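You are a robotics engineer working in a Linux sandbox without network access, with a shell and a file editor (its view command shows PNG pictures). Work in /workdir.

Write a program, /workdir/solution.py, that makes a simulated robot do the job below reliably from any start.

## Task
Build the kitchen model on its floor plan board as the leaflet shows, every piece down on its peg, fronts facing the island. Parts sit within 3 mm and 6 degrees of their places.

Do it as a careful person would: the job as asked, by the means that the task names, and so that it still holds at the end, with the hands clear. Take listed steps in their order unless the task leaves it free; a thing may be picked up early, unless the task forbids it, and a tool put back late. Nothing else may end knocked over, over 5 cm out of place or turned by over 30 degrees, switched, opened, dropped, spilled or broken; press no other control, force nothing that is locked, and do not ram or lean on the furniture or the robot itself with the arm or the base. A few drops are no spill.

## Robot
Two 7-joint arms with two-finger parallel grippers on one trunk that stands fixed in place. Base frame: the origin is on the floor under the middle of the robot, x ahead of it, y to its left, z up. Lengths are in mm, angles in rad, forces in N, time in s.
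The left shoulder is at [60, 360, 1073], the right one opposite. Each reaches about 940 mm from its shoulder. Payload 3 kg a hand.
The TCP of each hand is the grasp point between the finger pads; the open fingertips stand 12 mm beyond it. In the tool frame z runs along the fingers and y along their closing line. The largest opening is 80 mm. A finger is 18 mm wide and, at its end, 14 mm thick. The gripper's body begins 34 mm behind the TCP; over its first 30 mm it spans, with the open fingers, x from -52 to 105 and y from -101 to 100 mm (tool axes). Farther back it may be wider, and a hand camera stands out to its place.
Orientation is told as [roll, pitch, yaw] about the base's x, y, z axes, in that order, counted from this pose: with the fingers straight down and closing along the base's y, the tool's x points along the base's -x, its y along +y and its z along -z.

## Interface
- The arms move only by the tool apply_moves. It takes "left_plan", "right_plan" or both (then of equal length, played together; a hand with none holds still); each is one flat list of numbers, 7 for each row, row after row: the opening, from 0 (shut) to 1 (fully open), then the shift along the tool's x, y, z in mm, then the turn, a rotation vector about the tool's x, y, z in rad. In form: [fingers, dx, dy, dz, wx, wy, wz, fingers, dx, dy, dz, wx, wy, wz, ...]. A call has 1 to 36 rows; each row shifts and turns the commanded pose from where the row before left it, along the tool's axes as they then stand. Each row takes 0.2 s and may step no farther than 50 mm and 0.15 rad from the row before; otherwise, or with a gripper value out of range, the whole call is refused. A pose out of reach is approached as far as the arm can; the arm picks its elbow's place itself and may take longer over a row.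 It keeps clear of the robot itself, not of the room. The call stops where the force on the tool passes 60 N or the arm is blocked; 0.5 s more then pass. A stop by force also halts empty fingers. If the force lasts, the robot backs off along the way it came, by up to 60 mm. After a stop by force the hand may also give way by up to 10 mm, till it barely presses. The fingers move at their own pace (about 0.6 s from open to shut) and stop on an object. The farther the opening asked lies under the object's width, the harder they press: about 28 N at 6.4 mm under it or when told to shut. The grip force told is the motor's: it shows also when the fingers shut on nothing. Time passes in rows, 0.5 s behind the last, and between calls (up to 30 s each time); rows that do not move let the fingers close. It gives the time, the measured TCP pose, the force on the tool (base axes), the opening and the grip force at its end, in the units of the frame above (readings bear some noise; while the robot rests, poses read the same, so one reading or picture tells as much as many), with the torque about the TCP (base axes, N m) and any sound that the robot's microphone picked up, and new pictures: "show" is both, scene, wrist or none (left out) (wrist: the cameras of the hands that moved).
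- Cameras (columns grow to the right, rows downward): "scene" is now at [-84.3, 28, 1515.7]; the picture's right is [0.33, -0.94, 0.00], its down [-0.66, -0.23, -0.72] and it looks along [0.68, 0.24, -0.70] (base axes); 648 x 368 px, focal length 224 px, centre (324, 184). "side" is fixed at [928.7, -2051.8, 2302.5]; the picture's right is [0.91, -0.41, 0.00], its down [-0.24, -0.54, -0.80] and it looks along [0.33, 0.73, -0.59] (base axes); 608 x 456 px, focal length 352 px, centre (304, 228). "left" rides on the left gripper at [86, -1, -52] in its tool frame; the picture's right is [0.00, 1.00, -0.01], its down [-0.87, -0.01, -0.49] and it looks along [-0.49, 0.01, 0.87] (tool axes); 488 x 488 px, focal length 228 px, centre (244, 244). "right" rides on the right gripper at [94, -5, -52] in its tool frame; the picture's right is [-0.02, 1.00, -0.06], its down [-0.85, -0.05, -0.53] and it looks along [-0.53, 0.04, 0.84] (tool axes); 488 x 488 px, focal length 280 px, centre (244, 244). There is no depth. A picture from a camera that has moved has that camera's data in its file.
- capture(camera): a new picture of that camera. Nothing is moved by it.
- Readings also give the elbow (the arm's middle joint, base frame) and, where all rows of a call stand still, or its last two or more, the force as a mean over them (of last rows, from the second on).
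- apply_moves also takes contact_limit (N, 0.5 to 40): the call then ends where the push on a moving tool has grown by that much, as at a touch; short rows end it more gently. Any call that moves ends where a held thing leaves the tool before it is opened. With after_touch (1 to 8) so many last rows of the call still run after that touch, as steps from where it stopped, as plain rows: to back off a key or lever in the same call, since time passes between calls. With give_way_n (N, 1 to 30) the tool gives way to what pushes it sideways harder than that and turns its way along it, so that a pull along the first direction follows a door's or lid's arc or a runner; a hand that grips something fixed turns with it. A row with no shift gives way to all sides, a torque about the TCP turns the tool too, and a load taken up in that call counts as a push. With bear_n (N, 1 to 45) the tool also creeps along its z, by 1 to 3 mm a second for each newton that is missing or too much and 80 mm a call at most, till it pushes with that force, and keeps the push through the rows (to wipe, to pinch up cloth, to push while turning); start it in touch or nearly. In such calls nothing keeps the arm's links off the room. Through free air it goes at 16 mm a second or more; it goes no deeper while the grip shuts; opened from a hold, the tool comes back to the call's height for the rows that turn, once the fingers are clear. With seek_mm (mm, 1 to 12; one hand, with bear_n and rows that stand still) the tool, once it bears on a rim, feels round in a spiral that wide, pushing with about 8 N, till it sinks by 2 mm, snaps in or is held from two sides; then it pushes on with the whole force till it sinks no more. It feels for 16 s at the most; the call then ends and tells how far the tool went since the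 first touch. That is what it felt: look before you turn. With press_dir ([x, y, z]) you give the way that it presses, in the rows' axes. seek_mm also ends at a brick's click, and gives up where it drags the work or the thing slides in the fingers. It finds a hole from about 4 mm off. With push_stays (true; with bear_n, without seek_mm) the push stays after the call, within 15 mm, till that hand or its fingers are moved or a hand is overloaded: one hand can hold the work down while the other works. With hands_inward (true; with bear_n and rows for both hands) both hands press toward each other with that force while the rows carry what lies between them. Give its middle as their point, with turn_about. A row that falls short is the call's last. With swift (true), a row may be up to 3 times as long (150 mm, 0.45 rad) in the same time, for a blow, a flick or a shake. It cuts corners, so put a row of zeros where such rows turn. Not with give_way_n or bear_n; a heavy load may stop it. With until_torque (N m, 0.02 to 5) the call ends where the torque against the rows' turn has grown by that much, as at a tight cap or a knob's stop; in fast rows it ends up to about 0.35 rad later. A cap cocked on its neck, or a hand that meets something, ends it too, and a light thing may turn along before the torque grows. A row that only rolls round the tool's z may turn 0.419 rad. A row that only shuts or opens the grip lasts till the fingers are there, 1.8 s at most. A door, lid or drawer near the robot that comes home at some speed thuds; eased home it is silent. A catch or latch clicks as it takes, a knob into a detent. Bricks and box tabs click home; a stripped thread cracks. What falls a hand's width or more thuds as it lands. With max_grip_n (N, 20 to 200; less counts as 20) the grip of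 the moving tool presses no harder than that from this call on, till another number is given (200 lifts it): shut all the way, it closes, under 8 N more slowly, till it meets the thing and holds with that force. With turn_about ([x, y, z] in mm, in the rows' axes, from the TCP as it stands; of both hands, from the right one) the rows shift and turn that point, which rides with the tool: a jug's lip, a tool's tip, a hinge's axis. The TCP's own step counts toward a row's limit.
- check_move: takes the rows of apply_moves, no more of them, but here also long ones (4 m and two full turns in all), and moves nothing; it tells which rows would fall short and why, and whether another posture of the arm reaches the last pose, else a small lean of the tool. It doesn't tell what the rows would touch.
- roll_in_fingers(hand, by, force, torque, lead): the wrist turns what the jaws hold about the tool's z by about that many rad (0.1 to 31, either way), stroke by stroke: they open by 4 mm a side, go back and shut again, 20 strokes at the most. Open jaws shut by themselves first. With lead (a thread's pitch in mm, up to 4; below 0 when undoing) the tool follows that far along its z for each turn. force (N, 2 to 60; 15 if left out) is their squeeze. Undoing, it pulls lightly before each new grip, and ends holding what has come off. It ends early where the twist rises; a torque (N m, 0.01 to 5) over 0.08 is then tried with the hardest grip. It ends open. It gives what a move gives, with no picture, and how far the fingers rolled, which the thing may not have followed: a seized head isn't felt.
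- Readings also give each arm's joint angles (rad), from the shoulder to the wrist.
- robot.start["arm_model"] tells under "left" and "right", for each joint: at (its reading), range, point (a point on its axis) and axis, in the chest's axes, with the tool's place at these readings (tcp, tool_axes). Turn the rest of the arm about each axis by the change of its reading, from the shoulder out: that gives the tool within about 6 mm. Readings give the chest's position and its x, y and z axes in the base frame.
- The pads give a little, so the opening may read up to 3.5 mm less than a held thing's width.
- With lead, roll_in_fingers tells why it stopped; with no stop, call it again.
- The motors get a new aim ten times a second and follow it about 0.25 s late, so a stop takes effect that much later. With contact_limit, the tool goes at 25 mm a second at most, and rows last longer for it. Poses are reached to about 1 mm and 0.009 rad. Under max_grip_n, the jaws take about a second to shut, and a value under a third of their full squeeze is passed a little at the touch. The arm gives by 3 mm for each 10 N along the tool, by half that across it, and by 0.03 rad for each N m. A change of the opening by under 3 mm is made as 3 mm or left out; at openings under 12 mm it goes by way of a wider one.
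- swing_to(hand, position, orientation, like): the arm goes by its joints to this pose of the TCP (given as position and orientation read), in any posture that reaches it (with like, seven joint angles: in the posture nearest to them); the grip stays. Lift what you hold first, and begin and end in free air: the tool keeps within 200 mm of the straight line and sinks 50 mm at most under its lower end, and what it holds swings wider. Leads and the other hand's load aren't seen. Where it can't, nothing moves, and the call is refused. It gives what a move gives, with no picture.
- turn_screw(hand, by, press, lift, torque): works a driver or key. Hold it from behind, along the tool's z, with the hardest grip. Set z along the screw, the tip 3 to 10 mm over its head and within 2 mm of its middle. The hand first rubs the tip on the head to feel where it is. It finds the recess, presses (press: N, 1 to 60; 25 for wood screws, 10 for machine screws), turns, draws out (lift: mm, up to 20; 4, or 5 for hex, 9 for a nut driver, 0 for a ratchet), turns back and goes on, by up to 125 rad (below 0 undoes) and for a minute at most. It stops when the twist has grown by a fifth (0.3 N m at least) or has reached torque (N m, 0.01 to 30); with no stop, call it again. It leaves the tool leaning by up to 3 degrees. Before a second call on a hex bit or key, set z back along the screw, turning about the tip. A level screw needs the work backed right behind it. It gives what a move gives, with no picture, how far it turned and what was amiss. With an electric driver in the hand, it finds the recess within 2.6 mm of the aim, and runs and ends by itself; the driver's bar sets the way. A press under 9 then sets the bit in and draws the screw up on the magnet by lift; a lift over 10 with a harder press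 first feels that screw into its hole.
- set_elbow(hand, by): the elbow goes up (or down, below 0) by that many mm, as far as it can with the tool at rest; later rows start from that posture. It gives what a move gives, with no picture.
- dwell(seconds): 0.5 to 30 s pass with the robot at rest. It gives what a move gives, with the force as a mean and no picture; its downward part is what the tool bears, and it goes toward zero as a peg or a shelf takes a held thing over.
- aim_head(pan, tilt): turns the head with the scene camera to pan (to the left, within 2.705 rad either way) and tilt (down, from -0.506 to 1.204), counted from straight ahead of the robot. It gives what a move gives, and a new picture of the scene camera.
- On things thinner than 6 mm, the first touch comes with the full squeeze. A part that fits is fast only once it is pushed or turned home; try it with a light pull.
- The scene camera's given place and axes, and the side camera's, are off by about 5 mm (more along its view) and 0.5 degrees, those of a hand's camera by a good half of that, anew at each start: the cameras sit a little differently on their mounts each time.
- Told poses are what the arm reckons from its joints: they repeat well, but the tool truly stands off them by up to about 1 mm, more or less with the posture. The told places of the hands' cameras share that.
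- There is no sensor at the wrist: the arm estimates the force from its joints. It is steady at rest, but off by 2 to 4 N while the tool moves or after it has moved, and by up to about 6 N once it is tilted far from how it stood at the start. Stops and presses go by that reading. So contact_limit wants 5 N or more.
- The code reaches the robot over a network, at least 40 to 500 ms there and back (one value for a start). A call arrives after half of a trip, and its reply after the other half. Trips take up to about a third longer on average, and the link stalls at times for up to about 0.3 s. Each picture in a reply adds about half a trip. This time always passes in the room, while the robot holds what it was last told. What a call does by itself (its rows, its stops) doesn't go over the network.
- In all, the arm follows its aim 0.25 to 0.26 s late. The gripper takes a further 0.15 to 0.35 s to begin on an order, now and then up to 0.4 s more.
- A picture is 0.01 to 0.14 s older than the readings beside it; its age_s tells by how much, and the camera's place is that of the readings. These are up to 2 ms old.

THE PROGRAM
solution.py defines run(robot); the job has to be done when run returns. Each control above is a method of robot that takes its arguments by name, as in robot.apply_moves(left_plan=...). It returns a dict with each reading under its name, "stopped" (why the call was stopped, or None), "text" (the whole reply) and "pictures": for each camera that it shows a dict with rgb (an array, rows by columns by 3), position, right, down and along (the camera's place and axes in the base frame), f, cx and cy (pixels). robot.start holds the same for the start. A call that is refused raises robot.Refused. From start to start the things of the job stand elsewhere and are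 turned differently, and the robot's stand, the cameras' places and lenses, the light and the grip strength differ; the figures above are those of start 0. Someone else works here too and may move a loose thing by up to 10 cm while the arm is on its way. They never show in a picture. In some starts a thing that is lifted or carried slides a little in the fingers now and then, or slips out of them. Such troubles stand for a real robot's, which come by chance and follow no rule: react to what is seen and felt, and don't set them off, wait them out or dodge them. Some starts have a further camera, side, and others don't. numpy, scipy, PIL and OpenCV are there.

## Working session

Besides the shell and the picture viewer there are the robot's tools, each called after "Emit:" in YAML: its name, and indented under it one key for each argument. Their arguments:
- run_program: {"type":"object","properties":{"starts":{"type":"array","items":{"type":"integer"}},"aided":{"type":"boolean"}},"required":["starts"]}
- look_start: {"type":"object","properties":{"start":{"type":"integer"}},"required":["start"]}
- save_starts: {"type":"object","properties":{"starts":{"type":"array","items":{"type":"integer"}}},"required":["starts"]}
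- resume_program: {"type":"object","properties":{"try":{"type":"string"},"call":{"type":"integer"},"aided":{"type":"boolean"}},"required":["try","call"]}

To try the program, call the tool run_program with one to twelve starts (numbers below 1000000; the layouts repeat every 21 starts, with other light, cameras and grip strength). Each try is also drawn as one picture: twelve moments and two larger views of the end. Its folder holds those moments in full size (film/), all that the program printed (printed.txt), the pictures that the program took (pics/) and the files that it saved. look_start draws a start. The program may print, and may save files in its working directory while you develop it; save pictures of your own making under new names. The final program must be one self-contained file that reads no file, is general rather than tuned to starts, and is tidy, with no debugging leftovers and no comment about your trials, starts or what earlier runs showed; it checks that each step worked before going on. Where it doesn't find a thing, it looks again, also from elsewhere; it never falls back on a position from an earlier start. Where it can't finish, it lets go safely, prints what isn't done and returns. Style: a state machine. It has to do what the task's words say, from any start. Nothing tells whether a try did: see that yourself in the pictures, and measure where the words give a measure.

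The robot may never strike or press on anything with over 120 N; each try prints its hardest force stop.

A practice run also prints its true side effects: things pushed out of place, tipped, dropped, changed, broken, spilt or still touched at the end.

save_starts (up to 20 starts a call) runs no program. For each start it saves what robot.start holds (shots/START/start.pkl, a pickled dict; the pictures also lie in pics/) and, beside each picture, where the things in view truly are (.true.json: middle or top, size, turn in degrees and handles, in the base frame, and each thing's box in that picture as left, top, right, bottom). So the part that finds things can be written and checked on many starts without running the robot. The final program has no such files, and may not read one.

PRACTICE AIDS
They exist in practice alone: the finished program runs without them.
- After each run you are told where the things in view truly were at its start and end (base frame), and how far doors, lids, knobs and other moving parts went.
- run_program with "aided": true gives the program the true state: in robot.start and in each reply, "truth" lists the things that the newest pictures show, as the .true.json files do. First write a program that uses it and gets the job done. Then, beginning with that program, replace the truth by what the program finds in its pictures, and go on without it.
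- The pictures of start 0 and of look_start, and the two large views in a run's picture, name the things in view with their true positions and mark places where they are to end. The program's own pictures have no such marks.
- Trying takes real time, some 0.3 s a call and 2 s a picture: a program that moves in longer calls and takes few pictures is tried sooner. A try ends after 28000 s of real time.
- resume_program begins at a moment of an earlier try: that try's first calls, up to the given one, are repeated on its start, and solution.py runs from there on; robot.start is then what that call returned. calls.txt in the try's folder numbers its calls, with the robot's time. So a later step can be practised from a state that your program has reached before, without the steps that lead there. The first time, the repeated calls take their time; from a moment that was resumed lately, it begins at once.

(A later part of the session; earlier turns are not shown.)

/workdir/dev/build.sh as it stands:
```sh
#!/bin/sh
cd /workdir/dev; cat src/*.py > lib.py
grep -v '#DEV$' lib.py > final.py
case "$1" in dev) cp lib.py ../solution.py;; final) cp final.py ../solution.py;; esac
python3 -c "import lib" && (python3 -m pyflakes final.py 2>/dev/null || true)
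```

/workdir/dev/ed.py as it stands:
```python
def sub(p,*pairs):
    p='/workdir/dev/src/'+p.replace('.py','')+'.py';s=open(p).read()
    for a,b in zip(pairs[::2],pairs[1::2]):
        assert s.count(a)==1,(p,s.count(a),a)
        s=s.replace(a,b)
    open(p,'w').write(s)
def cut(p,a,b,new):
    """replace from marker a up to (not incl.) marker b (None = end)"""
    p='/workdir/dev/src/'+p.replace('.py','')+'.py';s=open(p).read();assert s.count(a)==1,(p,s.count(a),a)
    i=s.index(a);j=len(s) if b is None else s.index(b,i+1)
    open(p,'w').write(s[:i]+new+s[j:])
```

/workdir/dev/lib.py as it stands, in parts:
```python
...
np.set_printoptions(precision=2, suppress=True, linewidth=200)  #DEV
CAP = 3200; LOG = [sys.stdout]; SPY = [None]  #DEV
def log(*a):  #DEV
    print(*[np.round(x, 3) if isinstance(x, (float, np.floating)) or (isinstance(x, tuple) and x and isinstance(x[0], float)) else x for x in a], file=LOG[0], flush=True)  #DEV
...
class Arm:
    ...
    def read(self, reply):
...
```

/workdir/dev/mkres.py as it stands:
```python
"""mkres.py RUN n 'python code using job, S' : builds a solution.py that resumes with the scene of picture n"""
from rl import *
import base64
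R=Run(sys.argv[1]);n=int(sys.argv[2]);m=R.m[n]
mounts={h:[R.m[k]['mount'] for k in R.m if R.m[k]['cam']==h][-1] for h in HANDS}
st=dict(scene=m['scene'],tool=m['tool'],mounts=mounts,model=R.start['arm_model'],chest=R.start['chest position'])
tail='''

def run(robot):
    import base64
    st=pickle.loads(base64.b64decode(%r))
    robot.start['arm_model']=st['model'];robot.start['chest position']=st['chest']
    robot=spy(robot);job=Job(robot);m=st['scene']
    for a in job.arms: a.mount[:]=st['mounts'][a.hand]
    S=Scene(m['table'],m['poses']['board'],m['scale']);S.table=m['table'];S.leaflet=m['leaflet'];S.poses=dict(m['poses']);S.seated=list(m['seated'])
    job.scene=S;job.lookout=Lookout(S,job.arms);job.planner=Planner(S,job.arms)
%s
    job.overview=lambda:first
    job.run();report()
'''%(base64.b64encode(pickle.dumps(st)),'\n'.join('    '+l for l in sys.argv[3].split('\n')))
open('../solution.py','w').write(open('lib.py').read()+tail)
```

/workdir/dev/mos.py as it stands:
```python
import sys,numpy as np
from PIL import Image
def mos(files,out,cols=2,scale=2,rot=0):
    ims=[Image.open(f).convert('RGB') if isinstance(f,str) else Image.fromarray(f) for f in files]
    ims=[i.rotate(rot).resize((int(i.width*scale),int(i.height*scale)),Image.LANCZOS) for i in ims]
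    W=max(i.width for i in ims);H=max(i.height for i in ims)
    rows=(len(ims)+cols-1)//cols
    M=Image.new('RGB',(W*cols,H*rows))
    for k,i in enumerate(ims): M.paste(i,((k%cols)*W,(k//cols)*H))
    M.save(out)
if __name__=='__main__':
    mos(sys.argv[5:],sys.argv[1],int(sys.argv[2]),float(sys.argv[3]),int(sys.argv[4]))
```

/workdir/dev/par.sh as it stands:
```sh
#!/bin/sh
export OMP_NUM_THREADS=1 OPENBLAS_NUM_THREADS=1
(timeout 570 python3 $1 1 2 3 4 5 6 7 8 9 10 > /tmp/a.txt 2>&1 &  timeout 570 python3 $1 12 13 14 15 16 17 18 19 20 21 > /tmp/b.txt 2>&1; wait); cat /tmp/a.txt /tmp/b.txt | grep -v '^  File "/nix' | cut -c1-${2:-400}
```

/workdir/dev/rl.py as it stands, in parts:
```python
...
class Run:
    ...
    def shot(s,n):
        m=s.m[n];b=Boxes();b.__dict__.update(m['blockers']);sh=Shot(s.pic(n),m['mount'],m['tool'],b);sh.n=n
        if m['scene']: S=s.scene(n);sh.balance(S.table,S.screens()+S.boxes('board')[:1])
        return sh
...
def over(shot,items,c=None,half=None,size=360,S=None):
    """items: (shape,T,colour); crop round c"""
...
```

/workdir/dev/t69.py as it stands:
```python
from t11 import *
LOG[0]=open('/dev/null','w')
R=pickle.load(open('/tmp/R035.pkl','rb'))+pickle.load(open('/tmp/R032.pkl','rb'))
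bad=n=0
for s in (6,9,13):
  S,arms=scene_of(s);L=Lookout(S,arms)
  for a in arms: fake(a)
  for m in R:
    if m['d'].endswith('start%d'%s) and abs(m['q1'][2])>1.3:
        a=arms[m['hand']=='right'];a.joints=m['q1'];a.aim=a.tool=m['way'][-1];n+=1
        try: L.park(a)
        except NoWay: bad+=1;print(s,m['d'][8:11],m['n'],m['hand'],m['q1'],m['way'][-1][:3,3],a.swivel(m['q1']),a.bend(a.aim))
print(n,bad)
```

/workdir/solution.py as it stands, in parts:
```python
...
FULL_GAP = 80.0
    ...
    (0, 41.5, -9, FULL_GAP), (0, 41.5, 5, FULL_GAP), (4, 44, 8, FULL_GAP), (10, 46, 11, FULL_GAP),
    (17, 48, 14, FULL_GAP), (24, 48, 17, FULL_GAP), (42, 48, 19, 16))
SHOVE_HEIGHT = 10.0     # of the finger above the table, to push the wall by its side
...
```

Emit:
resume_program:
  try: "038_start131"
  call: 1189
  aided: true

```text
start 131: the program ran to its end; ended at 2806 s after 364 calls; force stops 0; side effects: none; picture: runs/042_start131/film.png
truly, at the start (base frame, mm): floor plan board middle [770.0, 227.0, 747.0], turned -89.0 degrees; corner block middle [553.0, 522.0, 756.0], turned 133.0 degrees; narrow cabinet block middle [569.0, -35.0, 756.0], turned 151.0 degrees; drawer block middle [615.0, 145.0, 756.0], turned -85.0 degrees; dishwasher block middle [702.0, 482.0, 756.0], turned -157.0 degrees; sink block middle [559.0, 59.0, 756.0], turned -111.0 degrees; wide cabinet block middle [736.0, -41.0, 756.0], turned -173.0 degrees; microwave block middle [947.0, 397.0, 788.0], turned -175.0 degrees; fridge block middle [566.0, 300.0, 788.0], turned -46.0 degrees; oven block middle [693.0, 589.0, 788.0], turned 168.0 degrees; pantry block middle [621.0, 490.0, 788.0], turned 44.0 degrees; cupboard wall block middle [846.0, 545.0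, 747.0], turned -110.0 degrees; island block middle [623.0, -242.0, 754.0], turned 137.0 degrees; model island slab middle [830.0, 1.0, 740.0], turned 82.0 degrees; hob block middle [751.0, -104.0, 737.0], turned 143.0 degrees; model bowl piece middle [771.0, 10.0, 740.0], turned 100.0 degrees
truly, at the end (base frame, mm): floor plan board middle [771.0, 227.0, 747.0], turned -89.0 degrees; corner block middle [839.0, 338.0, 768.0], turned -89.0 degrees; narrow cabinet block middle [840.0, 301.0, 768.0], turned -89.0 degrees; drawer block middle [841.0, 266.0, 768.0], turned -89.0 degrees; dishwasher block middle [807.0, 339.0, 768.0], turned 1.0 degrees; sink block middle [769.0, 338.0, 768.0], turned 1.0 degrees; wide cabinet block middle [717.0, 337.0, 768.0], turned 1.0 degrees; microwave block middle [841.0, 237.0, 801.0], turned -89.0 degrees; fridge block middle [842.0, 193.0, 801.0], turned -89.0 degrees; oven block middle [843.0, 147.0, 801.0], turned -88.0 degrees; pantry block middle [844.0, 114.0, 801.0], turned -89.0 degrees; cupboard wall block middle [858.0, 305.0, 801.0], turned -89.0 degrees; island block middle [754.0, 213.0, 767.0], turned -89.0 degrees; model island slab middle [750.0, 213.0, 790.0], turned -89.0 degrees; hob block middle [766.0, 213.0, 798.0], turned -89.0 degrees; model bowl piece middle [737.0, 212.0, 801.0], turned -151.0 degrees
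choose: no hand can get the bowl to its peg
The model is built.
```

```bash
cd /workdir/dev; grep  "^move\|TROUBLE\|^found\|^released\|^tried" ../runs/042_start131/log.txt | cut -c1-190 | head -40; (sh par.sh t11.py 200 | tail -30 | cut -c1-200); python3 t69.py | tail -1
```

```text
TROUBLE CHOOSE no hand can get the bowl to its peg
found [] unsure [] missing []
move slab left tool [764.32 212.79 807.58] [-0. -0. -1.] 36.466 53.466 grip [ 0.   15.11 23.94] to [734.87 504.51 732.59] False 0.0
released slab [ 1.13 -1.02  0.    0.   -0.   -1.45]
move island left tool [753.19 247.57 796.12] [ 0.  0. -1.] 10.94 27.94 grip [-34.12   0.    51.03] to [643.58 -57.75 732.59] False 0.0
released island [0.34 1.2  0.   0.   0.   0.37]
move bowl left tool [784.84 167.34 762.73] [ 0.3  -0.01 -0.95] 18.754 37.004 salvage 31.725 [ 608.3  -189.33  739.63   73.18   19.61   25.55] 75.0
released bowl [-0.2  -0.51  1.9   0.    0.    0.  ]
found ['bowl'] unsure [] missing []
move island left tool [677.37 -58.73 783.62] [ 0. -0. -1.] 10.94 27.94 grip [-34.12   0.    51.03] to [754.33 214.88 745.09] True 0.0
tried island [-0.06  0.05  0.  ] -1.662
released island [0.02 0.15 0.   0.   0.   0.34]
move slab left tool [746.31 496.16 756.53] [-0.  0. -1.] 36.466 53.466 grip [ 0.   15.11 23.94] to [749.37 213.95 783.64] True 0.0
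tried slab [ 0.08 -0.17  0.  ] -1.453
released slab [-0.45 -0.67  0.   -0.   -0.   -0.83]
move bowl right tool [ 616.67 -211.05  749.88] [-0.22  0.26 -0.94] 18.754 25.754 salvage 5.667 [610.96 -74.48 733.85  10.    -0.    -0.  ] 10.0
released bowl [ 1.41  1.   -0.18  0.    0.    0.  ]
found ['bowl'] unsure [] missing []
move bowl left tool [610.62 -70.09 747.55] [-0.  0. -1.] 18.754 35.754 grip [-0.   -0.   14.96] to [737.29 213.62 794.58] True 0.0
tried bowl [ 0.24 -0.09 -0.  ] -0.693
released bowl [ 0.23 -0.14  0.    0.    0.    0.  ]
move hob right tool [ 750.83 -103.6   745.59] [ 0.  0. -1.] 52.095 69.095 grip [ 0.  0. 13.] to [670.68  15.25 732.59] False 0.0
released hob [-0.34 -0.82  0.    0.   -0.   -0.26]
move hob left tool [671.02  16.06 745.59] [-0. -0. -1.] 52.095 69.095 grip [-0. -0. 13.] to [763.45 213.   794.58] True 0.0
tried hob [ 0.03 -0.02 -0.  ] 3.011
tried hob [-1.71 -0.24  0.  ] 3.711
tried hob [-0.75  1.19  0.  ] -0.989
released hob [-1.1  -0.73  0.   -0.   -0.   -0.07]
move left stool left tool [619.63 423.34 771.51] [-0.  0. -1.] 20.838 37.838 grip [ 0.   -0.   38.92] to [694.27 234.03 745.09] True 0.0
tried left stool [ 0.44 -0.35  0.  ] 0.004
released left stool [-0.52 -0.28  0.    0.    0.    0.  ]
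move right stool right tool [ 762.77 -224.43  772.51] [ 0.13  0.23 -0.97] 20.838 37.838 grip [-3.82 -3.82 39.93] to [695.36 190.89 745.09] True 0.0
tried right stool [ 0.08 -0.04 -0.02] 0.298
released right stool [0.94 0.14 0.   0.   0.   0.  ]
1 25 32 x x corn dish oven<sin wide micr<wal frid<wal SLIDE wall~ {'swings': 16, ('visit', True): 24} {7: 10, 3: 16, 1: 12, 2: 1}
2 25 13 micr<nar pant<nar narr draw sink frid<wid left<wal hob {'swings': 15, ('visit', True): 24} {4: 23, 7: 2, 2: 2}
3 21 14 frid<cor narr sink oven {'swings': 5, ('visit', True): 24} {7: 1}
4 22 21 oven<nar draw~<nar narr frid<wid slab {'swings': 25, ('visit', True): 24, 'limit': 1} {4: 51}
5 26 22 dish oven<wal pant<wal SLIDE wall~ wall micr slab<pan hob {'swings': 5, ('visit', True): 24} {7: 2}
6 21 15 micr<dra draw sink slab {'swings': 6, ('visit', True): 24} {}
7 21 9 pant<nar narr sink micr {'swings': 5, ('visit', True): 24} {7: 2}
8 23 15 corn draw SLIDE wall~ wall hob {'swings': 5, ('visit', True): 24} {}
9 22 15 narr dish bowl<wal frid oven {'swings': 20, ('visit', True): 24} {7: 6}
10 19 12 draw wide wall~ {'swings': 13, ('visit', True): 24} {}
12 21 16 narr draw sink oven x x {'swings': 11, ('visit', True): 24} {7: 22, 1: 2, 3: 4}
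13 24 23 pant<cor corn sink hob<wal SLIDE wall~ wall {'swings': 14, ('visit', True): 24} {7: 68, 2: 2}
14 25 20 oven<cor narr frid<wal SLIDE wall~ wall micr pant {'swings': 10, ('visit', True): 24} {4: 4}
15 21 14 narr draw wide slab {'swings': 24, ('visit', True): 24} {7: 30, 1: 3}
16 20 11 narr draw dish {'swings': 14, ('visit', True): 24} {}
17 18 9 pant {'swings': 15, ('visit', True): 23} {4: 35, 7: 1}
18 22 12 micr<cor draw wall~ oven pant hob {'swings': 12, ('visit', True): 24} {}
19 23 14 corn oven<nar pant<dra draw sink micr<wid wall~ {'swings': 11, ('visit', True): 24} {}
20 22 20 corn isla<wal SLIDE wall~ frid {'swings': 14, ('visit', True): 24} {7: 15, 2: 1}
21 27 27 sink wide micr<wal oven<wal pant<wal SLIDE wall~ wall frid hob {'swings': 4, ('visit', True): 24} {4: 9}
153 0
```

```bash
cd /workdir/dev; sh build.sh dev; cp -r src src_043
```

```text
(no output)
```

Emit:
run_program:
  starts: [138,139,140,141,142,143,144,145,146]
  aided: true

```text
start 138: the simulator could not run this start; take another

start 139: the simulator could not run this start; take another

start 140: the simulator could not run this start; take another

start 141: the simulator could not run this start; take another

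start 142: the simulator could not run this start; take another

start 143: the simulator could not run this start; take another

start 144: the simulator could not run this start; take another

start 145: the simulator could not run this start; take another

start 146: the simulator could not run this start; take another
```

```bash
cd /workdir; ls runs | tail -12; df -h /workdir /tmp | cat; du -sh runs; free -m; ps aux --sort=-%mem | head -5 | cut -c1-160; cmp solution.py dev/lib.py && echo "solution = dev build"
```

```text
040_start135
041_start131
042_start131
043_start138
043_start139
043_start140
043_start141
043_start142
043_start143
043_start144
043_start145
043_start146
Filesystem      Size  Used Avail Use% Mounted on
/dev/vda        252G   12G   70G  15% /
/dev/vda        252G   12G   70G  15% /
9.0G	runs
               total        used        free      shared  buff/cache   available
Mem:            3984         347        3667          13         187        3636
Swap:              0           0           0
USER       PID %CPU %MEM    VSZ   RSS TTY      STAT START   TIME COMMAND
root         1  0.3  0.3  68672 15904 ?        S<Ll Jan04   7:07 /process_api --firecracker-init --addr 0.0.0.0:2024 --max-ws-buffer-size 32768 --block-local-co
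agent     1173  0.0  0.1   7112  4232 ?        R    05:23   0:00 ps aux --sort=-%mem
agent      449  0.0  0.0   6220  3608 ?        Ss   Jan04   0:01 bash /dev/fd/3
solution = dev build
```

```bash
cd /workdir; ls -la runs/043_start138 runs/043_start146 | head -30
```

```text
runs/043_start138:
total 280
drwxr-xr-x   4 agent agent   4096 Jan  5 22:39 .
drwxr-xr-x 176 agent agent   4096 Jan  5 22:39 ..
drwxr-xr-x   2 agent agent   4096 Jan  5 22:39 .link
-rw-r--r--   1 agent agent    265 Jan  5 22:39 log.txt
-rw-r--r--   1 agent agent  36011 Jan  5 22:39 moves.pkl
drwxr-xr-x   2 agent agent   4096 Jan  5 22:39 pics
-rw-r--r--   1 agent agent      0 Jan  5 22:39 printed.txt
-rw-r--r--   1 agent agent  43787 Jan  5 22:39 shots.pkl
-rw-r--r--   1 agent agent 182360 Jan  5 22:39 solution.py

runs/043_start146:
total 284
drwxr-xr-x   4 agent agent   4096 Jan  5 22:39 .
drwxr-xr-x 176 agent agent   4096 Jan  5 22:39 ..
drwxr-xr-x   2 agent agent   4096 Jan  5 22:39 .link
-rw-r--r--   1 agent agent    272 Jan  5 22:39 log.txt
-rw-r--r--   1 agent agent  39151 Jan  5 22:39 moves.pkl
drwxr-xr-x   2 agent agent   4096 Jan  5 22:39 pics
-rw-r--r--   1 agent agent      0 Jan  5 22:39 printed.txt
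-rw-r--r--   1 agent agent  43783 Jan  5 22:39 shots.pkl
-rw-r--r--   1 agent agent 182360 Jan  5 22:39 solution.py
```

Emit:
run_program:
  starts: [147,148,149]
  aided: true

```text
start 147: the program ran to its end; ended at 1671 s after 1003 calls; force stops 1, the hardest at 60 N; side effects: none; picture: runs/044_start147/film.png
truly, at the start (base frame, mm): floor plan board middle [744.0, 172.0, 750.0], turned -66.0 degrees; corner block middle [556.0, 383.0, 759.0], turned 31.0 degrees; narrow cabinet block middle [646.0, -46.0, 759.0], turned -64.0 degrees; drawer block middle [557.0, 437.0, 759.0], turned -105.0 degrees; dishwasher block middle [588.0, 181.0, 759.0], turned -94.0 degrees; sink block middle [824.0, -40.0, 759.0], turned -165.0 degrees; wide cabinet block middle [691.0, 417.0, 759.0], turned -169.0 degrees; microwave block middle [691.0, 633.0, 789.0], turned 80.0 degrees; fridge block middle [534.0, 614.0, 789.0], turned -115.0 degrees; oven block middle [704.0, 479.0, 789.0], turned 151.0 degrees; pantry block middle [741.0, 589.0, 789.0], turned 173.0 degrees; cupboard wall block middle [801.0, 380.0, 761.0], turned 57.0 degrees; island block middle [739.0, -83.0, 757.0], turned -102.0 degrees; model island slab middle [695.0, -168.0, 744.0], turned 1.0 degrees; hob block middle [878.0, -54.0, 741.0], turned 94.0 degrees; model bowl piece middle [835.0, -200.0, 744.0], turned 153.0 degrees
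truly, at the end (base frame, mm): floor plan board middle [744.0, 172.0, 750.0], turned -66.0 degrees; corner block middle [763.0, 293.0, 770.0], turned 114.0 degrees; narrow cabinet block middle [777.0, 261.0, 770.0], turned -66.0 degrees; drawer block middle [790.0, 232.0, 770.0], turned -66.0 degrees; dishwasher block middle [736.0, 282.0, 770.0], turned 24.0 degrees; sink block middle [702.0, 267.0, 770.0], turned 24.0 degrees; wide cabinet block middle [658.0, 247.0, 770.0], turned 24.0 degrees; microwave block middle [801.0, 205.0, 801.0], turned -66.0 degrees; fridge block middle [818.0, 168.0, 801.0], turned -66.0 degrees; oven block middle [835.0, 129.0, 801.0], turned -66.0 degrees; pantry block middle [847.0, 102.0, 801.0], turned -67.0 degrees; cupboard wall block middle [791.0, 270.0, 801.0], turned -66.0 degrees; island block middle [735.0, 155.0, 769.0], turned -66.0 degrees; model island slab middle [732.0, 153.0, 791.0], turned -66.0 degrees; hob block middle [745.0, 159.0, 798.0], turned 113.0 degrees; model bowl piece middle [720.0, 148.0, 801.0], turned 140.0 degrees
scoop: the fingers don't get round the wall
scoop: the fingers don't get round the wall
scoop: the fingers don't get round the wall
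grasp: the right stool isn't at the fingers
The model is built.

start 148: the program ran to its end; ended at 1703 s after 1138 calls; force stops 0; side effects: none; picture: runs/044_start148/film.png
truly, at the start (base frame, mm): floor plan board middle [625.0, 108.0, 764.0], turned -81.0 degrees; corner block middle [476.0, 472.0, 773.0], turned 29.0 degrees; narrow cabinet block middle [569.0, -150.0, 773.0], turned 25.0 degrees; drawer block middle [560.0, -295.0, 773.0], turned 10.0 degrees; dishwasher block middle [720.0, -136.0, 773.0], turned -104.0 degrees; sink block middle [418.0, 266.0, 773.0], turned 149.0 degrees; wide cabinet block middle [501.0, 382.0, 773.0], turned 11.0 degrees; microwave block middle [599.0, 363.0, 806.0], turned -59.0 degrees; fridge block middle [681.0, 326.0, 806.0], turned 130.0 degrees; oven block middle [561.0, 300.0, 806.0], turned 126.0 degrees; pantry block middle [502.0, 273.0, 806.0], turned 102.0 degrees; cupboard wall block middle [856.0, 388.0, 772.0], turned -167.0 degrees; island block middle [479.0, -223.0, 772.0], turned -89.0 degrees; model island slab middle [634.0, -274.0, 757.0], turned -178.0 degrees; hob block middle [653.0, -199.0, 754.0], turned 0.0 degrees; model bowl piece middle [750.0, -228.0, 757.0], turned -68.0 degrees
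truly, at the end (base frame, mm): floor plan board middle [625.0, 108.0, 764.0], turned -81.0 degrees; corner block middle [677.0, 231.0, 786.0], turned 100.0 degrees; narrow cabinet block middle [684.0, 193.0, 786.0], turned -80.0 degrees; drawer block middle [689.0, 159.0, 786.0], turned -80.0 degrees; dishwasher block middle [645.0, 227.0, 786.0], turned 10.0 degrees; sink block middle [607.0, 220.0, 786.0], turned 9.0 degrees; wide cabinet block middle [554.0, 211.0, 786.0], turned 9.0 degrees; microwave block middle [695.0, 129.0, 819.0], turned -80.0 degrees; fridge block middle [701.0, 85.0, 819.0], turned -81.0 degrees; oven block middle [710.0, 38.0, 819.0], turned -80.0 degrees; pantry block middle [715.0, 6.0, 819.0], turned -81.0 degrees; cupboard wall block middle [701.0, 200.0, 819.0], turned -81.0 degrees; island block middle [610.0, 93.0, 784.0], turned -81.0 degrees; model island slab middle [605.0, 93.0, 808.0], turned -81.0 degrees; hob block middle [620.0, 96.0, 816.0], turned -82.0 degrees; model bowl piece middle [592.0, 91.0, 819.0], turned -67.0 degrees
grasp: the left arm was stopped (stopped in row 5 (left hand): the held thing left the tool; the commanded pose is now the measured one)
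carry: the left arm was stopped (stopped in row 11 (left hand): the held thing left the tool; the commanded pose is now the measured one)
grasp: the drawers isn't at the fingers
grasp: the right arm was stopped (stopped in row 6 (right hand): the held thing left the tool; the commanded pose is now the measured one)
The model is built.

start 149: the program ran to its end; ended at 1345 s after 896 calls; force stops 0; side effects: none; picture: runs/044_start149/film.png
truly, at the start (base frame, mm): floor plan board middle [685.0, 234.0, 746.0], turned -84.0 degrees; corner block middle [622.0, -16.0, 755.0], turned 47.0 degrees; narrow cabinet block middle [541.0, 606.0, 755.0], turned -116.0 degrees; drawer block middle [738.0, 653.0, 755.0], turned -126.0 degrees; dishwasher block middle [774.0, -76.0, 755.0], turned -45.0 degrees; sink block middle [712.0, -41.0, 755.0], turned -102.0 degrees; wide cabinet block middle [525.0, 109.0, 755.0], turned -62.0 degrees; microwave block middle [484.0, 554.0, 784.0], turned 41.0 degrees; fridge block middle [638.0, 452.0, 784.0], turned -106.0 degrees; oven block middle [666.0, 540.0, 784.0], turned -53.0 degrees; pantry block middle [612.0, 531.0, 784.0], turned -165.0 degrees; cupboard wall block middle [823.0, 463.0, 784.0], turned -174.0 degrees; island block middle [543.0, -75.0, 753.0], turned -41.0 degrees; model island slab middle [727.0, 37.0, 740.0], turned -82.0 degrees; hob block middle [806.0, 11.0, 737.0], turned 146.0 degrees; model bowl piece middle [676.0, -145.0, 740.0], turned 142.0 degrees
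truly, at the end (base frame, mm): floor plan board middle [685.0, 234.0, 746.0], turned -84.0 degrees; corner block middle [738.0, 342.0, 766.0], turned 96.0 degrees; narrow cabinet block middle [742.0, 308.0, 766.0], turned -83.0 degrees; drawer block middle [745.0, 276.0, 766.0], turned -84.0 degrees; dishwasher block middle [709.0, 339.0, 766.0], turned 8.0 degrees; sink block middle [674.0, 335.0, 766.0], turned 6.0 degrees; wide cabinet block middle [626.0, 330.0, 766.0], turned 6.0 degrees; microwave block middle [748.0, 249.0, 795.0], turned -84.0 degrees; fridge block middle [753.0, 209.0, 795.0], turned -84.0 degrees; oven block middle [758.0, 167.0, 795.0], turned -83.0 degrees; pantry block middle [761.0, 138.0, 795.0], turned -83.0 degrees; cupboard wall block middle [757.0, 312.0, 795.0], turned -83.0 degrees; island block middle [671.0, 221.0, 765.0], turned 96.0 degrees; model island slab middle [667.0, 220.0, 786.0], turned -84.0 degrees; hob block middle [681.0, 221.0, 793.0], turned -84.0 degrees; model bowl piece middle [656.0, 218.0, 796.0], turned -144.0 degrees
carry: the left arm was stopped (stopped in row 17 (left hand): the held thing left the tool; the commanded pose is now the measured one)
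The model is built.
```

```bash
cd /workdir/dev; grep -H "LEANT\|HARDSTOP\|REFUSED\|CRASH\|VIA" ../runs/044_start*/log.txt | cut -c1-260; grep -n "tipping\|stroke\|TROUBLE\|HARDSTOP\|sight wall\|TRUE moved wall\|TRUE moved rest\|ERR wall\|== S[CHL]" ../runs/044_start147/log.txt | cut -c1-190 | head -110
```

```text
../runs/044_start147/log.txt:HARDSTOP stopped in row 4 (left hand): the force on the tool passed its limit at 60 N (the readings are from after the stop); the commanded pose is now the measured one [734.9 645.  806.2] [ 0.   0.3 -2.9]
../runs/044_start148/log.txt:HARDSTOP stopped in row 5 (left hand): the held thing left the tool; the commanded pose is now the measured one [697.1 470.5 820. ] [ 1.2  0.1 -0.4]
../runs/044_start148/log.txt:HARDSTOP stopped in row 11 (left hand): the held thing left the tool; the commanded pose is now the measured one [645.5  71.4 858.7] [-0.6  0.7  0.5]
../runs/044_start148/log.txt:HARDSTOP stopped in row 6 (right hand): the held thing left the tool; the commanded pose is now the measured one [500.3 272.9 884.4] [-0.7 -0.4 -1.4]
../runs/044_start149/log.txt:HARDSTOP stopped in row 17 (left hand): the held thing left the tool; the commanded pose is now the measured one [721.7 231.2 851.5] [0.9 1.5 2.7]
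387:tipping 21.685 ('slide', np.float64(3.2), np.float64(13.2), np.float64(5.3)) ('microwave', 'oven', 'pantry')
413:tipping 21.685 ('slide', np.float64(3.2), np.float64(13.2), np.float64(5.3)) ('oven', 'pantry')
439:tipping 21.685 ('slide', np.float64(3.2), np.float64(13.2), np.float64(5.3)) ('pantry',)
465:tipping 21.685 ('slide', np.float64(3.2), np.float64(13.2), np.float64(5.3)) ()
468:sight wall [-0.19  0.01  0.04 -0.   -0.01  0.  ] tool [ -0.67  -0.04 -98.98  -0.11   0.11  -0.19]
469:  ERR wall [ 0.1  0.1 -0.3] yaw -0.3 tilt 101.0 101
470:== SLIDE t=649.9
472:sight wall [-0.25 -0.04 -0.19  0.    0.06 -0.01] tool [ -0.67  -0.1  -23.48  -0.11   0.11  -0.13]
473:  ERR wall [-0.2  0.  -0.3] yaw -0.3 tilt 101.0 101
474:stroke touch True [ 0.26  0.41 15.68] [0.4 1.2 3.8]
475:  TRUE moved wall [801.0, 380.0, 761.0] -> [803.0, 379.0, 763.0] 57.0 -> 57.0 tilt 95
477:stroke wiped [ 0.4  -2.31 -0.28  0.8   0.12  0.21] [ 2.8 -2.9  7.4] want [751.29 631.96 751.04] 96.759
478:  TRUE moved wall [803.0, 379.0, 763.0] -> [766.0, 627.0, 751.0] 57.0 -> 84.0 tilt 89
482:  TRUE moved wall [766.0, 627.0, 751.0] -> [762.0, 628.0, 748.0] 84.0 -> 83.0 tilt 78
515:  ERR wall [ 0.6  0.5 -0. ] yaw 0.4 tilt 78.5 78
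517:tipping 4.456 ('slide', np.float64(3.2), np.float64(0.1), np.float64(1.2)) ()
521:sight wall [-0.31  0.09 -0.43 -0.   -0.05 -0.01] tool [-32.39  -0.59 -93.35   0.06  -0.    -0.15]
522:  ERR wall [ 0.1  0.2 -0. ] yaw 0.3 tilt 78.5 78
523:== SLIDE t=724.1
525:sight wall [ 0.07  0.04 -0.22  0.    0.19  0.04] tool [ -3.12   0.   -10.88   0.13   0.     0.04]
526:  ERR wall [-0.1  0.5 -0. ] yaw 0.5 tilt 78.5 78
527:stroke touch True [ 0.33 -0.57  0.21] [ 1.7  0.  -1.5]
528:  TRUE moved wall [762.0, 628.0, 748.0] -> [760.0, 628.0, 751.0] 83.0 -> 84.0 tilt 90
530:stroke wiped [ 1.83 -3.39 -0.74  0.92  0.12  0.67] [ 3.5 -1.5 11. ] want [751.29 631.96 751.04] 96.759
531:  TRUE moved wall [760.0, 628.0, 751.0] -> [752.0, 630.0, 751.0] 84.0 -> 96.0 tilt 89
535:  TRUE moved wall [752.0, 630.0, 751.0] -> [744.0, 630.0, 748.0] 96.0 -> 97.0 tilt 78
558:  ERR wall [ 0.8  0.2 -0.2] yaw -0.1 tilt 78.8 78
560:tipping 3.164 ('scoop', 1, 46, 680) ()
563:sight wall [-0.08  0.09 -0.47  0.    0.1   0.02] tool [ -0.27  73.11 -92.18  -0.18  -0.14   0.18]
564:  ERR wall [ 0.3  0.2 -0.2] yaw 0.1 tilt 78.8 78
565:== SHOVE t=779.4
567:sight wall [ 0.14 -0.3   1.52  0.    0.17  0.03] tool [ 1.45 -0.45 -0.82 -0.18 -0.25  0.32]
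568:  ERR wall [ 1.8  0.7 -0.2] yaw 0.2 tilt 78.8 78
569:stroke push 0.038 [ 0.3  1.1 -0.9]
570:  TRUE moved wall [744.0, 630.0, 748.0] -> [734.0, 676.0, 748.0] 97.0 -> 97.0 tilt 78
572:== SCOOP t=795.5
574:sight wall [ 2.34  1.29 -6.35  0.    0.07  0.01] tool [-6.75  4.52 -9.51  0.51  0.    0.18]
575:  ERR wall [-0.  -0.4  0. ] yaw -0.2 tilt 78.5 78
576:stroke touch True [-0.24  0.74  0.25] [ 0.8  3.  -0.3]
578:stroke 80.0 True 80.0 [-3.1 -7.  -1.1]
579:  TRUE moved wall [734.0, 676.0, 748.0] -> [733.0, 673.0, 757.0] 97.0 -> 92.0 tilt 77
581:HARDSTOP stopped in row 4 (left hand): the force on the tool passed its limit at 60 N (the readings are from after the stop); the commanded pose is now the measured one [734.9 645.  806.
582:TROUBLE SCOOP the fingers don't get round the wall
585:  TRUE moved wall [733.0, 673.0, 757.0] -> [734.0, 671.0, 748.0] 92.0 -> 93.0 tilt 78
607:  ERR wall [ 0.9 -0.1 -0.4] yaw 0.1 tilt 78.5 78
609:tipping 2.78 ('scoop', -1, 1, 674) ()
612:sight wall [-0.03  0.03 -0.16  0.    0.    0.  ] tool [  0.67 -73.13 -91.79   0.18  -0.07  -0.27]
613:  ERR wall [ 0.8 -0.1 -0.4] yaw 0.1 tilt 78.5 78
614:== SHOVE t=854.1
616:sight wall [ 0.04  0.02 -0.12 -0.   -0.11 -0.02] tool [ 0.56  0.41 -0.53  0.12 -0.14 -0.36]
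617:  ERR wall [ 0.6 -0.2 -0.4] yaw -0.0 tilt 78.5 78
618:stroke push 3.331 [-0.1 -1.1 -0.8]
619:  TRUE moved wall [734.0, 671.0, 748.0] -> [734.0, 676.0, 748.0] 93.0 -> 97.0 tilt 78
621:== SCOOP t=868.1
623:sight wall [-0.42 -0.07  0.34  0.   -0.02 -0.  ] tool [ 1.26 -8.49 -5.7   0.18 -0.26 -0.15]
624:  ERR wall [ 0.8 -3.5  0. ] yaw -0.3 tilt 78.5 78
625:stroke touch True [-0.19 -0.88  0.05] [-0.6  2.1 -1.6]
627:stroke 80.0 True 80.0 [-1.1 -5.5 -1.9]
628:  TRUE moved wall [734.0, 676.0, 748.0] -> [732.0, 673.0, 756.0] 97.0 -> 92.0 tilt 77
630:TROUBLE SCOOP the fingers don't get round the wall
634:  TRUE moved wall [732.0, 673.0, 756.0] -> [734.0, 673.0, 748.0] 92.0 -> 95.0 tilt 78
656:  ERR wall [ 0.9  0.5 -0.6] yaw 0.3 tilt 79.0 78
658:tipping 9.856 ('scoop', 1, 0, 675) ()
661:sight wall [-0.07  0.12 -0.64 -0.    0.09  0.02] tool [ -0.23  73.74 -91.17  -0.07   0.13   0.02]
662:  ERR wall [ 0.3  0.4 -0.6] yaw 0.4 tilt 79.0 78
663:== SHOVE t=912.7
665:sight wall [ 0.2  -0.23  1.21 -0.    0.24  0.05] tool [ 1.86 -0.09  0.88 -0.07 -0.02  0.21]
666:  ERR wall [ 1.5  1.  -0.6] yaw 0.7 tilt 79.0 78
667:stroke push 0.414 [ 0.3 -0.2 -1.9]
668:  TRUE moved wall [734.0, 673.0, 748.0] -> [734.0, 676.0, 748.0] 95.0 -> 97.0 tilt 78
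670:== SCOOP t=927.1
672:sight wall [ 3.05 -0.03  0.14  0.    0.14  0.03] tool [ 0.97  5.64 -8.11 -0.07  0.19  0.04]
673:  ERR wall [1.3 0.  0. ] yaw -0.1 tilt 78.5 78
674:stroke touch True [0.05 0.53 0.35] [-0.7  1.7 -1.8]
676:stroke 80.0 True 80.0 [ -5.5 -13.2  -4.5]
677:  TRUE moved wall [734.0, 676.0, 748.0] -> [733.0, 673.0, 758.0] 97.0 -> 93.0 tilt 76
679:TROUBLE SCOOP the fingers don't get round the wall
683:  TRUE moved wall [733.0, 673.0, 758.0] -> [732.0, 670.0, 748.0] 93.0 -> 93.0 tilt 78
705:  ERR wall [ 0.3 -0.1 -0.4] yaw -0.3 tilt 78.7 78
707:tipping 10.108 ('scoop', -1, 1, 672) ()
710:sight wall [-0.05  0.06 -0.3  -0.   -0.09 -0.02] tool [  0.22 -73.49 -91.63   0.24  -0.44  -0.09]
711:  ERR wall [ 0.  -0.3 -0.4] yaw -0.4 tilt 78.7 78
712:== SHOVE t=971.7
714:sight wall [ 0.29  0.08 -0.39 -0.   -0.11 -0.02] tool [ 0.04  0.59  0.1   0.12 -0.51 -0.18]
715:  ERR wall [-0.4 -0.1 -0.4] yaw -0.5 tilt 78.7 78
716:stroke push 3.415 [ 1.2  1.3 -0.8]
717:  TRUE moved wall [732.0, 670.0, 748.0] -> [732.0, 675.0, 748.0] 93.0 -> 97.0 tilt 78
719:== SCOOP t=985.6
721:sight wall [ 2.53 -0.24  1.18  0.    0.01  0.  ] tool [-1.19 -6.37 -7.78 -0.1  -0.15  0.46]
722:  ERR wall [0.2 0.2 0. ] yaw -0.2 tilt 78.5 78
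723:stroke touch True [-0.05  0.46  0.45] [-0.9  1.3 -0.5]
725:stroke 80.0 True 80.0 [-2.3 -9.  -3.1]
726:  TRUE moved wall [732.0, 675.0, 748.0] -> [730.0, 673.0, 757.0] 97.0 -> 92.0 tilt 76
728:stroke 16 True 15.8 [ -4.  -16.4   4.9]
729:  TRUE moved wall [730.0, 673.0, 757.0] -> [733.0, 674.0, 769.0] 92.0 -> 89.0 tilt 77
733:  TRUE moved wall [733.0, 674.0, 769.0] -> [795.0, 563.0, 818.0] 89.0 -> -132.0 tilt 83
737:  ERR wall [ 0.1 -0.7 -0.3] yaw 0.6 tilt 83.6 83
742:  TRUE moved wall [795.0, 563.0, 818.0] -> [795.0, 562.0, 784.0] -132.0 -> 60.0 tilt 90
745:  ERR wall [0.3 0.4 0.1] yaw -154.4 tilt 90.0 90
770:  ERR wall [0.2 0.4 0.1] yaw 179.9 tilt 90.0 90
776:sight wall [ 0.   -0.08  0.15 -0.25  0.    0.  ] tool [ -0.69  -0.11 -60.57   0.11   0.11  -0.11]
777:  ERR wall [0.3 0.2 0.1] yaw -179.8 tilt 90.0 90
780:sight wall [ 0.   -0.04  0.21  0.04  0.   -0.  ] tool [-0.71 -0.01  0.03  0.11  0.11 -0.15]
781:  ERR wall [0.1 0.1 0.1] yaw -179.8 tilt 90.0 90
784:  TRUE moved wall [795.0, 562.0, 784.0] -> [739.0, 540.0, 830.0] 60.0 -> 103.0 tilt 90
787:  ERR wall [-0.2  0.   0.3] yaw 1.1 tilt 90.4 90
792:  TRUE moved wall [739.0, 540.0, 830.0] -> [739.0, 540.0, 784.0] 103.0 -> 120.0 tilt 90
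795:  ERR wall [ 0.  -0.2  0.1] yaw 179.8 tilt 90.0 90
820:  ERR wall [-0.1  0.1  0.1] yaw -180.0 tilt 90.0 90
826:sight wall [ 0.   -0.13  0.17  0.02  0.   -0.  ] tool [ 45.16  -0.17 -45.21   0.17   0.09   0.01]
```

```bash
cd /workdir/dev; for f in ../runs/0{19,20,22,24,25,37,38,44}_start*/log.txt; do if grep -q "== SCOOP" $f; then echo "$(echo $f | cut -d/ -f3) scale $(grep -m1 '^calibrated' $f | sed 's/.*\] \([01]\.[0-9]*\) \[array.*/\1/')"; awk '/== SCOOP/{s=1} /== CARRY|== RECOVER/{s=0} /^stroke push/{p=$3} s&&/^stroke (80|16)|TROUBLE|HARDSTOP/{printf "   push %s | %s\n",p,substr($0,1,70)}' $f; fi; done; sed -n 576,584p ../runs/044_start147/log.txt | cut -c1-120; grep -n "  pic" ../runs/044_start147/log.txt | awk -F: '$1>570 && $1<735' | awk '{print $1,$3}' | tr '\n' ' '
```

```text
019_start20 scale 0.948
   push -3.365 | stroke 80.0 True 79.7 [-0.5 -2.1 -0.5]
   push -3.365 | stroke 16 True 16.0 [ 1.7 -0.2  1.7]
019_start21 scale 0.972
   push 16.512 | stroke 80.0 True 79.9 [-0.4 -3.7  1.8]
   push 16.512 | TROUBLE SCOOP the left arm was stopped (stopped in row 4 (left hand): 
   push 19.095 | stroke 80.0 True 79.9 [ -2.2 -15.2   1.6]
   push 19.095 | stroke 16 True 16.4 [ 0.6 -3.5  3.6]
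019_start22 scale 1.062
   push 10.459 | stroke 80.0 True 79.9 [-4.   1.1 -2. ]
   push 10.459 | stroke 16 True 16.8 [-2.6  1.  -0.6]
019_start26 scale 1.042
   push 0.411 | stroke 80.0 True 79.9 [ 2.2 -8.3 -0.7]
   push 0.411 | stroke 16 True 17.7 [ 3.5 -2.6 -0.4]
019_start29 scale 1.016
   push 3.812 | stroke 80.0 True 80.0 [-2.2 -9.2 -1.1]
   push 3.812 | stroke 16 True 18.0 [ -8.4 -21.    7.5]
019_start34 scale 0.951
   push 4.33 | stroke 80.0 True 80.0 [ -2.7 -23.4   1.5]
   push 4.33 | TROUBLE SCOOP the left arm was stopped (it fell short)
   push -1.53 | stroke 80.0 True 80.0 [-3.  -8.4  2.2]
   push -1.53 | TROUBLE SCOOP the left arm was stopped (stopped in row 4 (left hand): 
   push 1.155 | stroke 80.0 True 80.0 [ -4.6 -10.7   0.8]
   push 1.155 | stroke 16 True 16.4 [-2.2 -3.5  4.6]
019_start35 scale 1.039
   push 8.018 | stroke 80.0 True 80.0 [-1.3 -2.   1.5]
   push 8.018 | stroke 16 True 16.3 [ 0.4 -4.4  0.7]
020_start47 scale 1.044
   push 10.569 | stroke 80.0 True 80.0 [ 1.9 -2.6 -0.5]
   push 10.569 | stroke 16 True 17.3 [ 0.  -2.6  2.1]
024_start76 scale 0.952
   push 3.86 | stroke 80.0 True 79.9 [-2.6 -4.8 -0.3]
   push 3.86 | stroke 16 True 14.6 [-2.9 -4.1 -2.2]
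024_start77 scale 1.038
   push 6.281 | stroke 80.0 True 79.9 [ 2.  -0.4 -0.6]
   push 6.281 | stroke 16 True 16.5 [ 2.  -0.7 -0.9]
   push 7.563 | stroke 80.0 True 79.7 [ 0.4  0.1 -1.1]
   push 7.563 | stroke 16 True 16.2 [ 2.7 -3.7  0.7]
025_start83 scale 0.948
   push 6.225 | stroke 80.0 True 79.9 [ 1.3 -1.6 -1.1]
   push 6.225 | stroke 16 True 15.8 [1.8 0.4 1.1]
025_start85 scale 1.062
   push 6.388 | stroke 80.0 True 79.8 [ 1.6 -5.9  0.2]
   push 6.388 | stroke 16 True 17.2 [ 1.5 -3.1  0.8]
025_start89 scale 1.045
   push 4.16 | stroke 80.0 True 80.0 [ 1.3 -5.  -3.7]
   push 4.16 | stroke 16 True 17.1 [ 1.5 -3.3 -2.9]
037_start125 scale 0.949
   push -2.613 | stroke 80.0 True 80.2 [ 0.8 -2.5  0.9]
   push -2.613 | stroke 16 True 15.2 [-0.4 -3.7  0.5]
037_start126 scale 0.972
   push -1.682 | stroke 80.0 True 79.7 [-2.3 -1.4 -0.1]
   push -1.682 | stroke 16 True 16.4 [-3.3 -2.7  1.4]
037_start127 scale 1.061
   push 3.753 | stroke 80.0 True 80.1 [ 1.  -5.3  1.7]
   push 3.753 | stroke 16 True 17.5 [ 2.5 -2.4  2. ]
038_start131 scale 1.042
   push 2.969 | stroke 80.0 True 79.9 [-1.7  0.8 -1.3]
   push 2.969 | stroke 16 True 16.5 [ 2.1 -1.5  0.4]
038_start134 scale 1.015
   push 2.466 | stroke 80.0 True 79.5 [-2.6 -1.9 -1.3]
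   push 2.466 | stroke 16 True 16.6 [-2.9 -2.3 -0.1]
044_start147 scale 0.972
   push 0.038 | stroke 80.0 True 80.0 [-3.1 -7.  -1.1]
   push 0.038 | HARDSTOP stopped in row 4 (left hand): the force on the tool passed it
   push 0.038 | TROUBLE SCOOP the fingers don't get round the wall
   push 3.331 | stroke 80.0 True 80.0 [-1.1 -5.5 -1.9]
   push 3.331 | TROUBLE SCOOP the fingers don't get round the wall
   push 0.414 | stroke 80.0 True 80.0 [ -5.5 -13.2  -4.5]
   push 0.414 | TROUBLE SCOOP the fingers don't get round the wall
   push 3.415 | stroke 80.0 True 80.0 [-2.3 -9.  -3.1]
   push 3.415 | stroke 16 True 15.8 [ -4.  -16.4   4.9]
044_start148 scale 1.061
   push 3.434 | stroke 80.0 True 80.0 [-0.5 -0.9 -0.6]
   push 3.434 | stroke 16 True 17.3 [ 1.9 -1.2  0.2]
stroke touch True [-0.24  0.74  0.25] [ 0.8  3.  -0.3]
  pic 460 left
stroke 80.0 True 80.0 [-3.1 -7.  -1.1]
  TRUE moved wall [734.0, 676.0, 748.0] -> [733.0, 673.0, 757.0] 97.0 -> 92.0 tilt 77
  pic 463 left
HARDSTOP stopped in row 4 (left hand): the force on the tool passed its limit at 60 N (the readings are from after the s
TROUBLE SCOOP the fingers don't get round the wall
== RECOVER t=806.1
== SEARCH t=809.5
571: 455 573: 457 577: 460 580: 463 586: 469 587: 472 588: 475 589: 478 590: 482 611: 486 615: 490 620: 493 622: 495 626: 498 629: 501 635: 508 636: 511 637: 514 638: 517 639: 520 660: 523 664: 527 669: 531 671: 533 675: 536 678: 539 684: 546 685: 549 686: 552 687: 555 688: 558 709: 561 713: 565 718: 568 720: 570 724: 573 727: 576 730: 578 734: 585 
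```

```bash
cd /workdir/dev; cat > t94.py <<'E'
from rl import *
ims=[]
for run,ns in (('044_start147',(460,463,501,576,578)),):
    R=Run(run)
    for n in ns: sh=R.shot(n);ims.append(over(sh,[],None,None,400))
R=Run('044_start148');L=open(R.d+'/log.txt').read().split('\n');i=[k for k,l in enumerate(L) if l.startswith('stroke 80')][0]
ns=[int(l.split()[1]) for l in L[i-1:i+8] if l.startswith('  pic')][:3]
for n in ns: ims.append(over(R.shot(n),[],None,None,400))
mos(ims,'/tmp/o.png',4,1)
E
python3 t94.py
```

```text
(no output)
```

View /tmp/o.png

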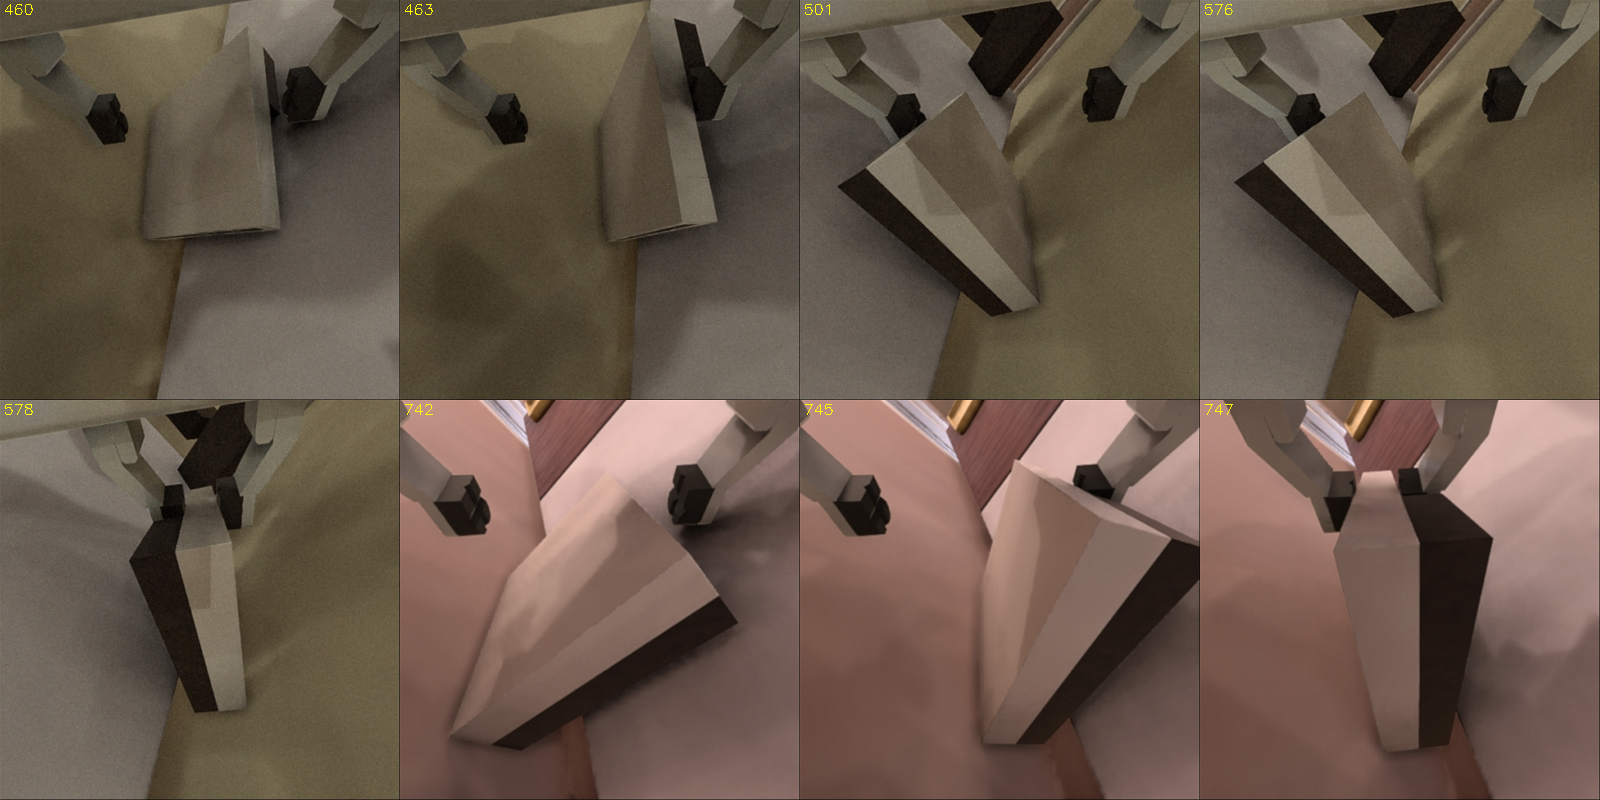

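```bash
cd /workdir/dev; python3 - <<'E'
from ed import *
sub('50_grips','(24, 48, 17, FULL_GAP), (42, 48, 19, 16))','(24, 48, 17, FULL_GAP), (42, 48, 15, 16))')
E
sh build.sh; python3 mkres.py 044_start147 457 "first=State.SCOOP;job.move=job.planner.scoop(S.poses['wall'],np.sign(job.arms[0].tool[2,1]))[0]"; sed -i 's/^CAP = 3200/CAP = 825/' ../solution.py
```

```text
(no output)
```

Emit:
resume_program:
  try: "044_start147"
  call: 456
  aided: true

```text
start 147: the program ran to its end; ended at 842 s after 28 calls; force stops 0; side effects: none; picture: runs/045_start147/film.png
truly, at the start (base frame, mm): floor plan board middle [744.0, 172.0, 750.0], turned -66.0 degrees; corner block middle [556.0, 383.0, 759.0], turned 31.0 degrees; narrow cabinet block middle [646.0, -46.0, 759.0], turned -64.0 degrees; drawer block middle [557.0, 437.0, 759.0], turned -105.0 degrees; dishwasher block middle [588.0, 181.0, 759.0], turned -94.0 degrees; sink block middle [824.0, -40.0, 759.0], turned -165.0 degrees; wide cabinet block middle [691.0, 417.0, 759.0], turned -169.0 degrees; microwave block middle [691.0, 633.0, 789.0], turned 80.0 degrees; fridge block middle [534.0, 614.0, 789.0], turned -115.0 degrees; oven block middle [704.0, 479.0, 789.0], turned 151.0 degrees; pantry block middle [741.0, 589.0, 789.0], turned 173.0 degrees; cupboard wall block middle [801.0, 380.0, 761.0], turned 57.0 degrees; island block middle [739.0, -83.0, 757.0], turned -102.0 degrees; model island slab middle [695.0, -168.0, 744.0], turned 1.0 degrees; hob block middle [878.0, -54.0, 741.0], turned 94.0 degrees; model bowl piece middle [835.0, -200.0, 744.0], turned 153.0 degrees
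truly, at the end (base frame, mm): floor plan board middle [744.0, 172.0, 750.0], turned -66.0 degrees; corner block middle [763.0, 293.0, 770.0], turned 114.0 degrees; narrow cabinet block middle [777.0, 261.0, 770.0], turned -66.0 degrees; drawer block middle [790.0, 232.0, 770.0], turned -66.0 degrees; dishwasher block middle [736.0, 282.0, 770.0], turned 24.0 degrees; sink block middle [702.0, 267.0, 770.0], turned 24.0 degrees; wide cabinet block middle [658.0, 247.0, 770.0], turned 24.0 degrees; microwave block middle [615.0, 315.0, 789.0], turned -60.0 degrees; fridge block middle [534.0, 614.0, 789.0], turned -115.0 degrees; oven block middle [611.0, 482.0, 789.0], turned -60.0 degrees; pantry block middle [734.0, 71.0, 801.0], turned -30.0 degrees; cupboard wall block middle [796.0, 562.0, 784.0], turned 60.0 degrees; island block middle [739.0, -83.0, 757.0], turned -102.0 degrees; model island slab middle [695.0, -168.0, 744.0], turned 1.0 degrees; hob block middle [878.0, -54.0, 741.0], turned 94.0 degrees; model stool piece middle [636.0, 380.0, 755.0], turned 92.0 degrees
Not on their pegs: wall, microwave, fridge, oven, pantry, island, slab, bowl, hob, left stool, right stool
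```

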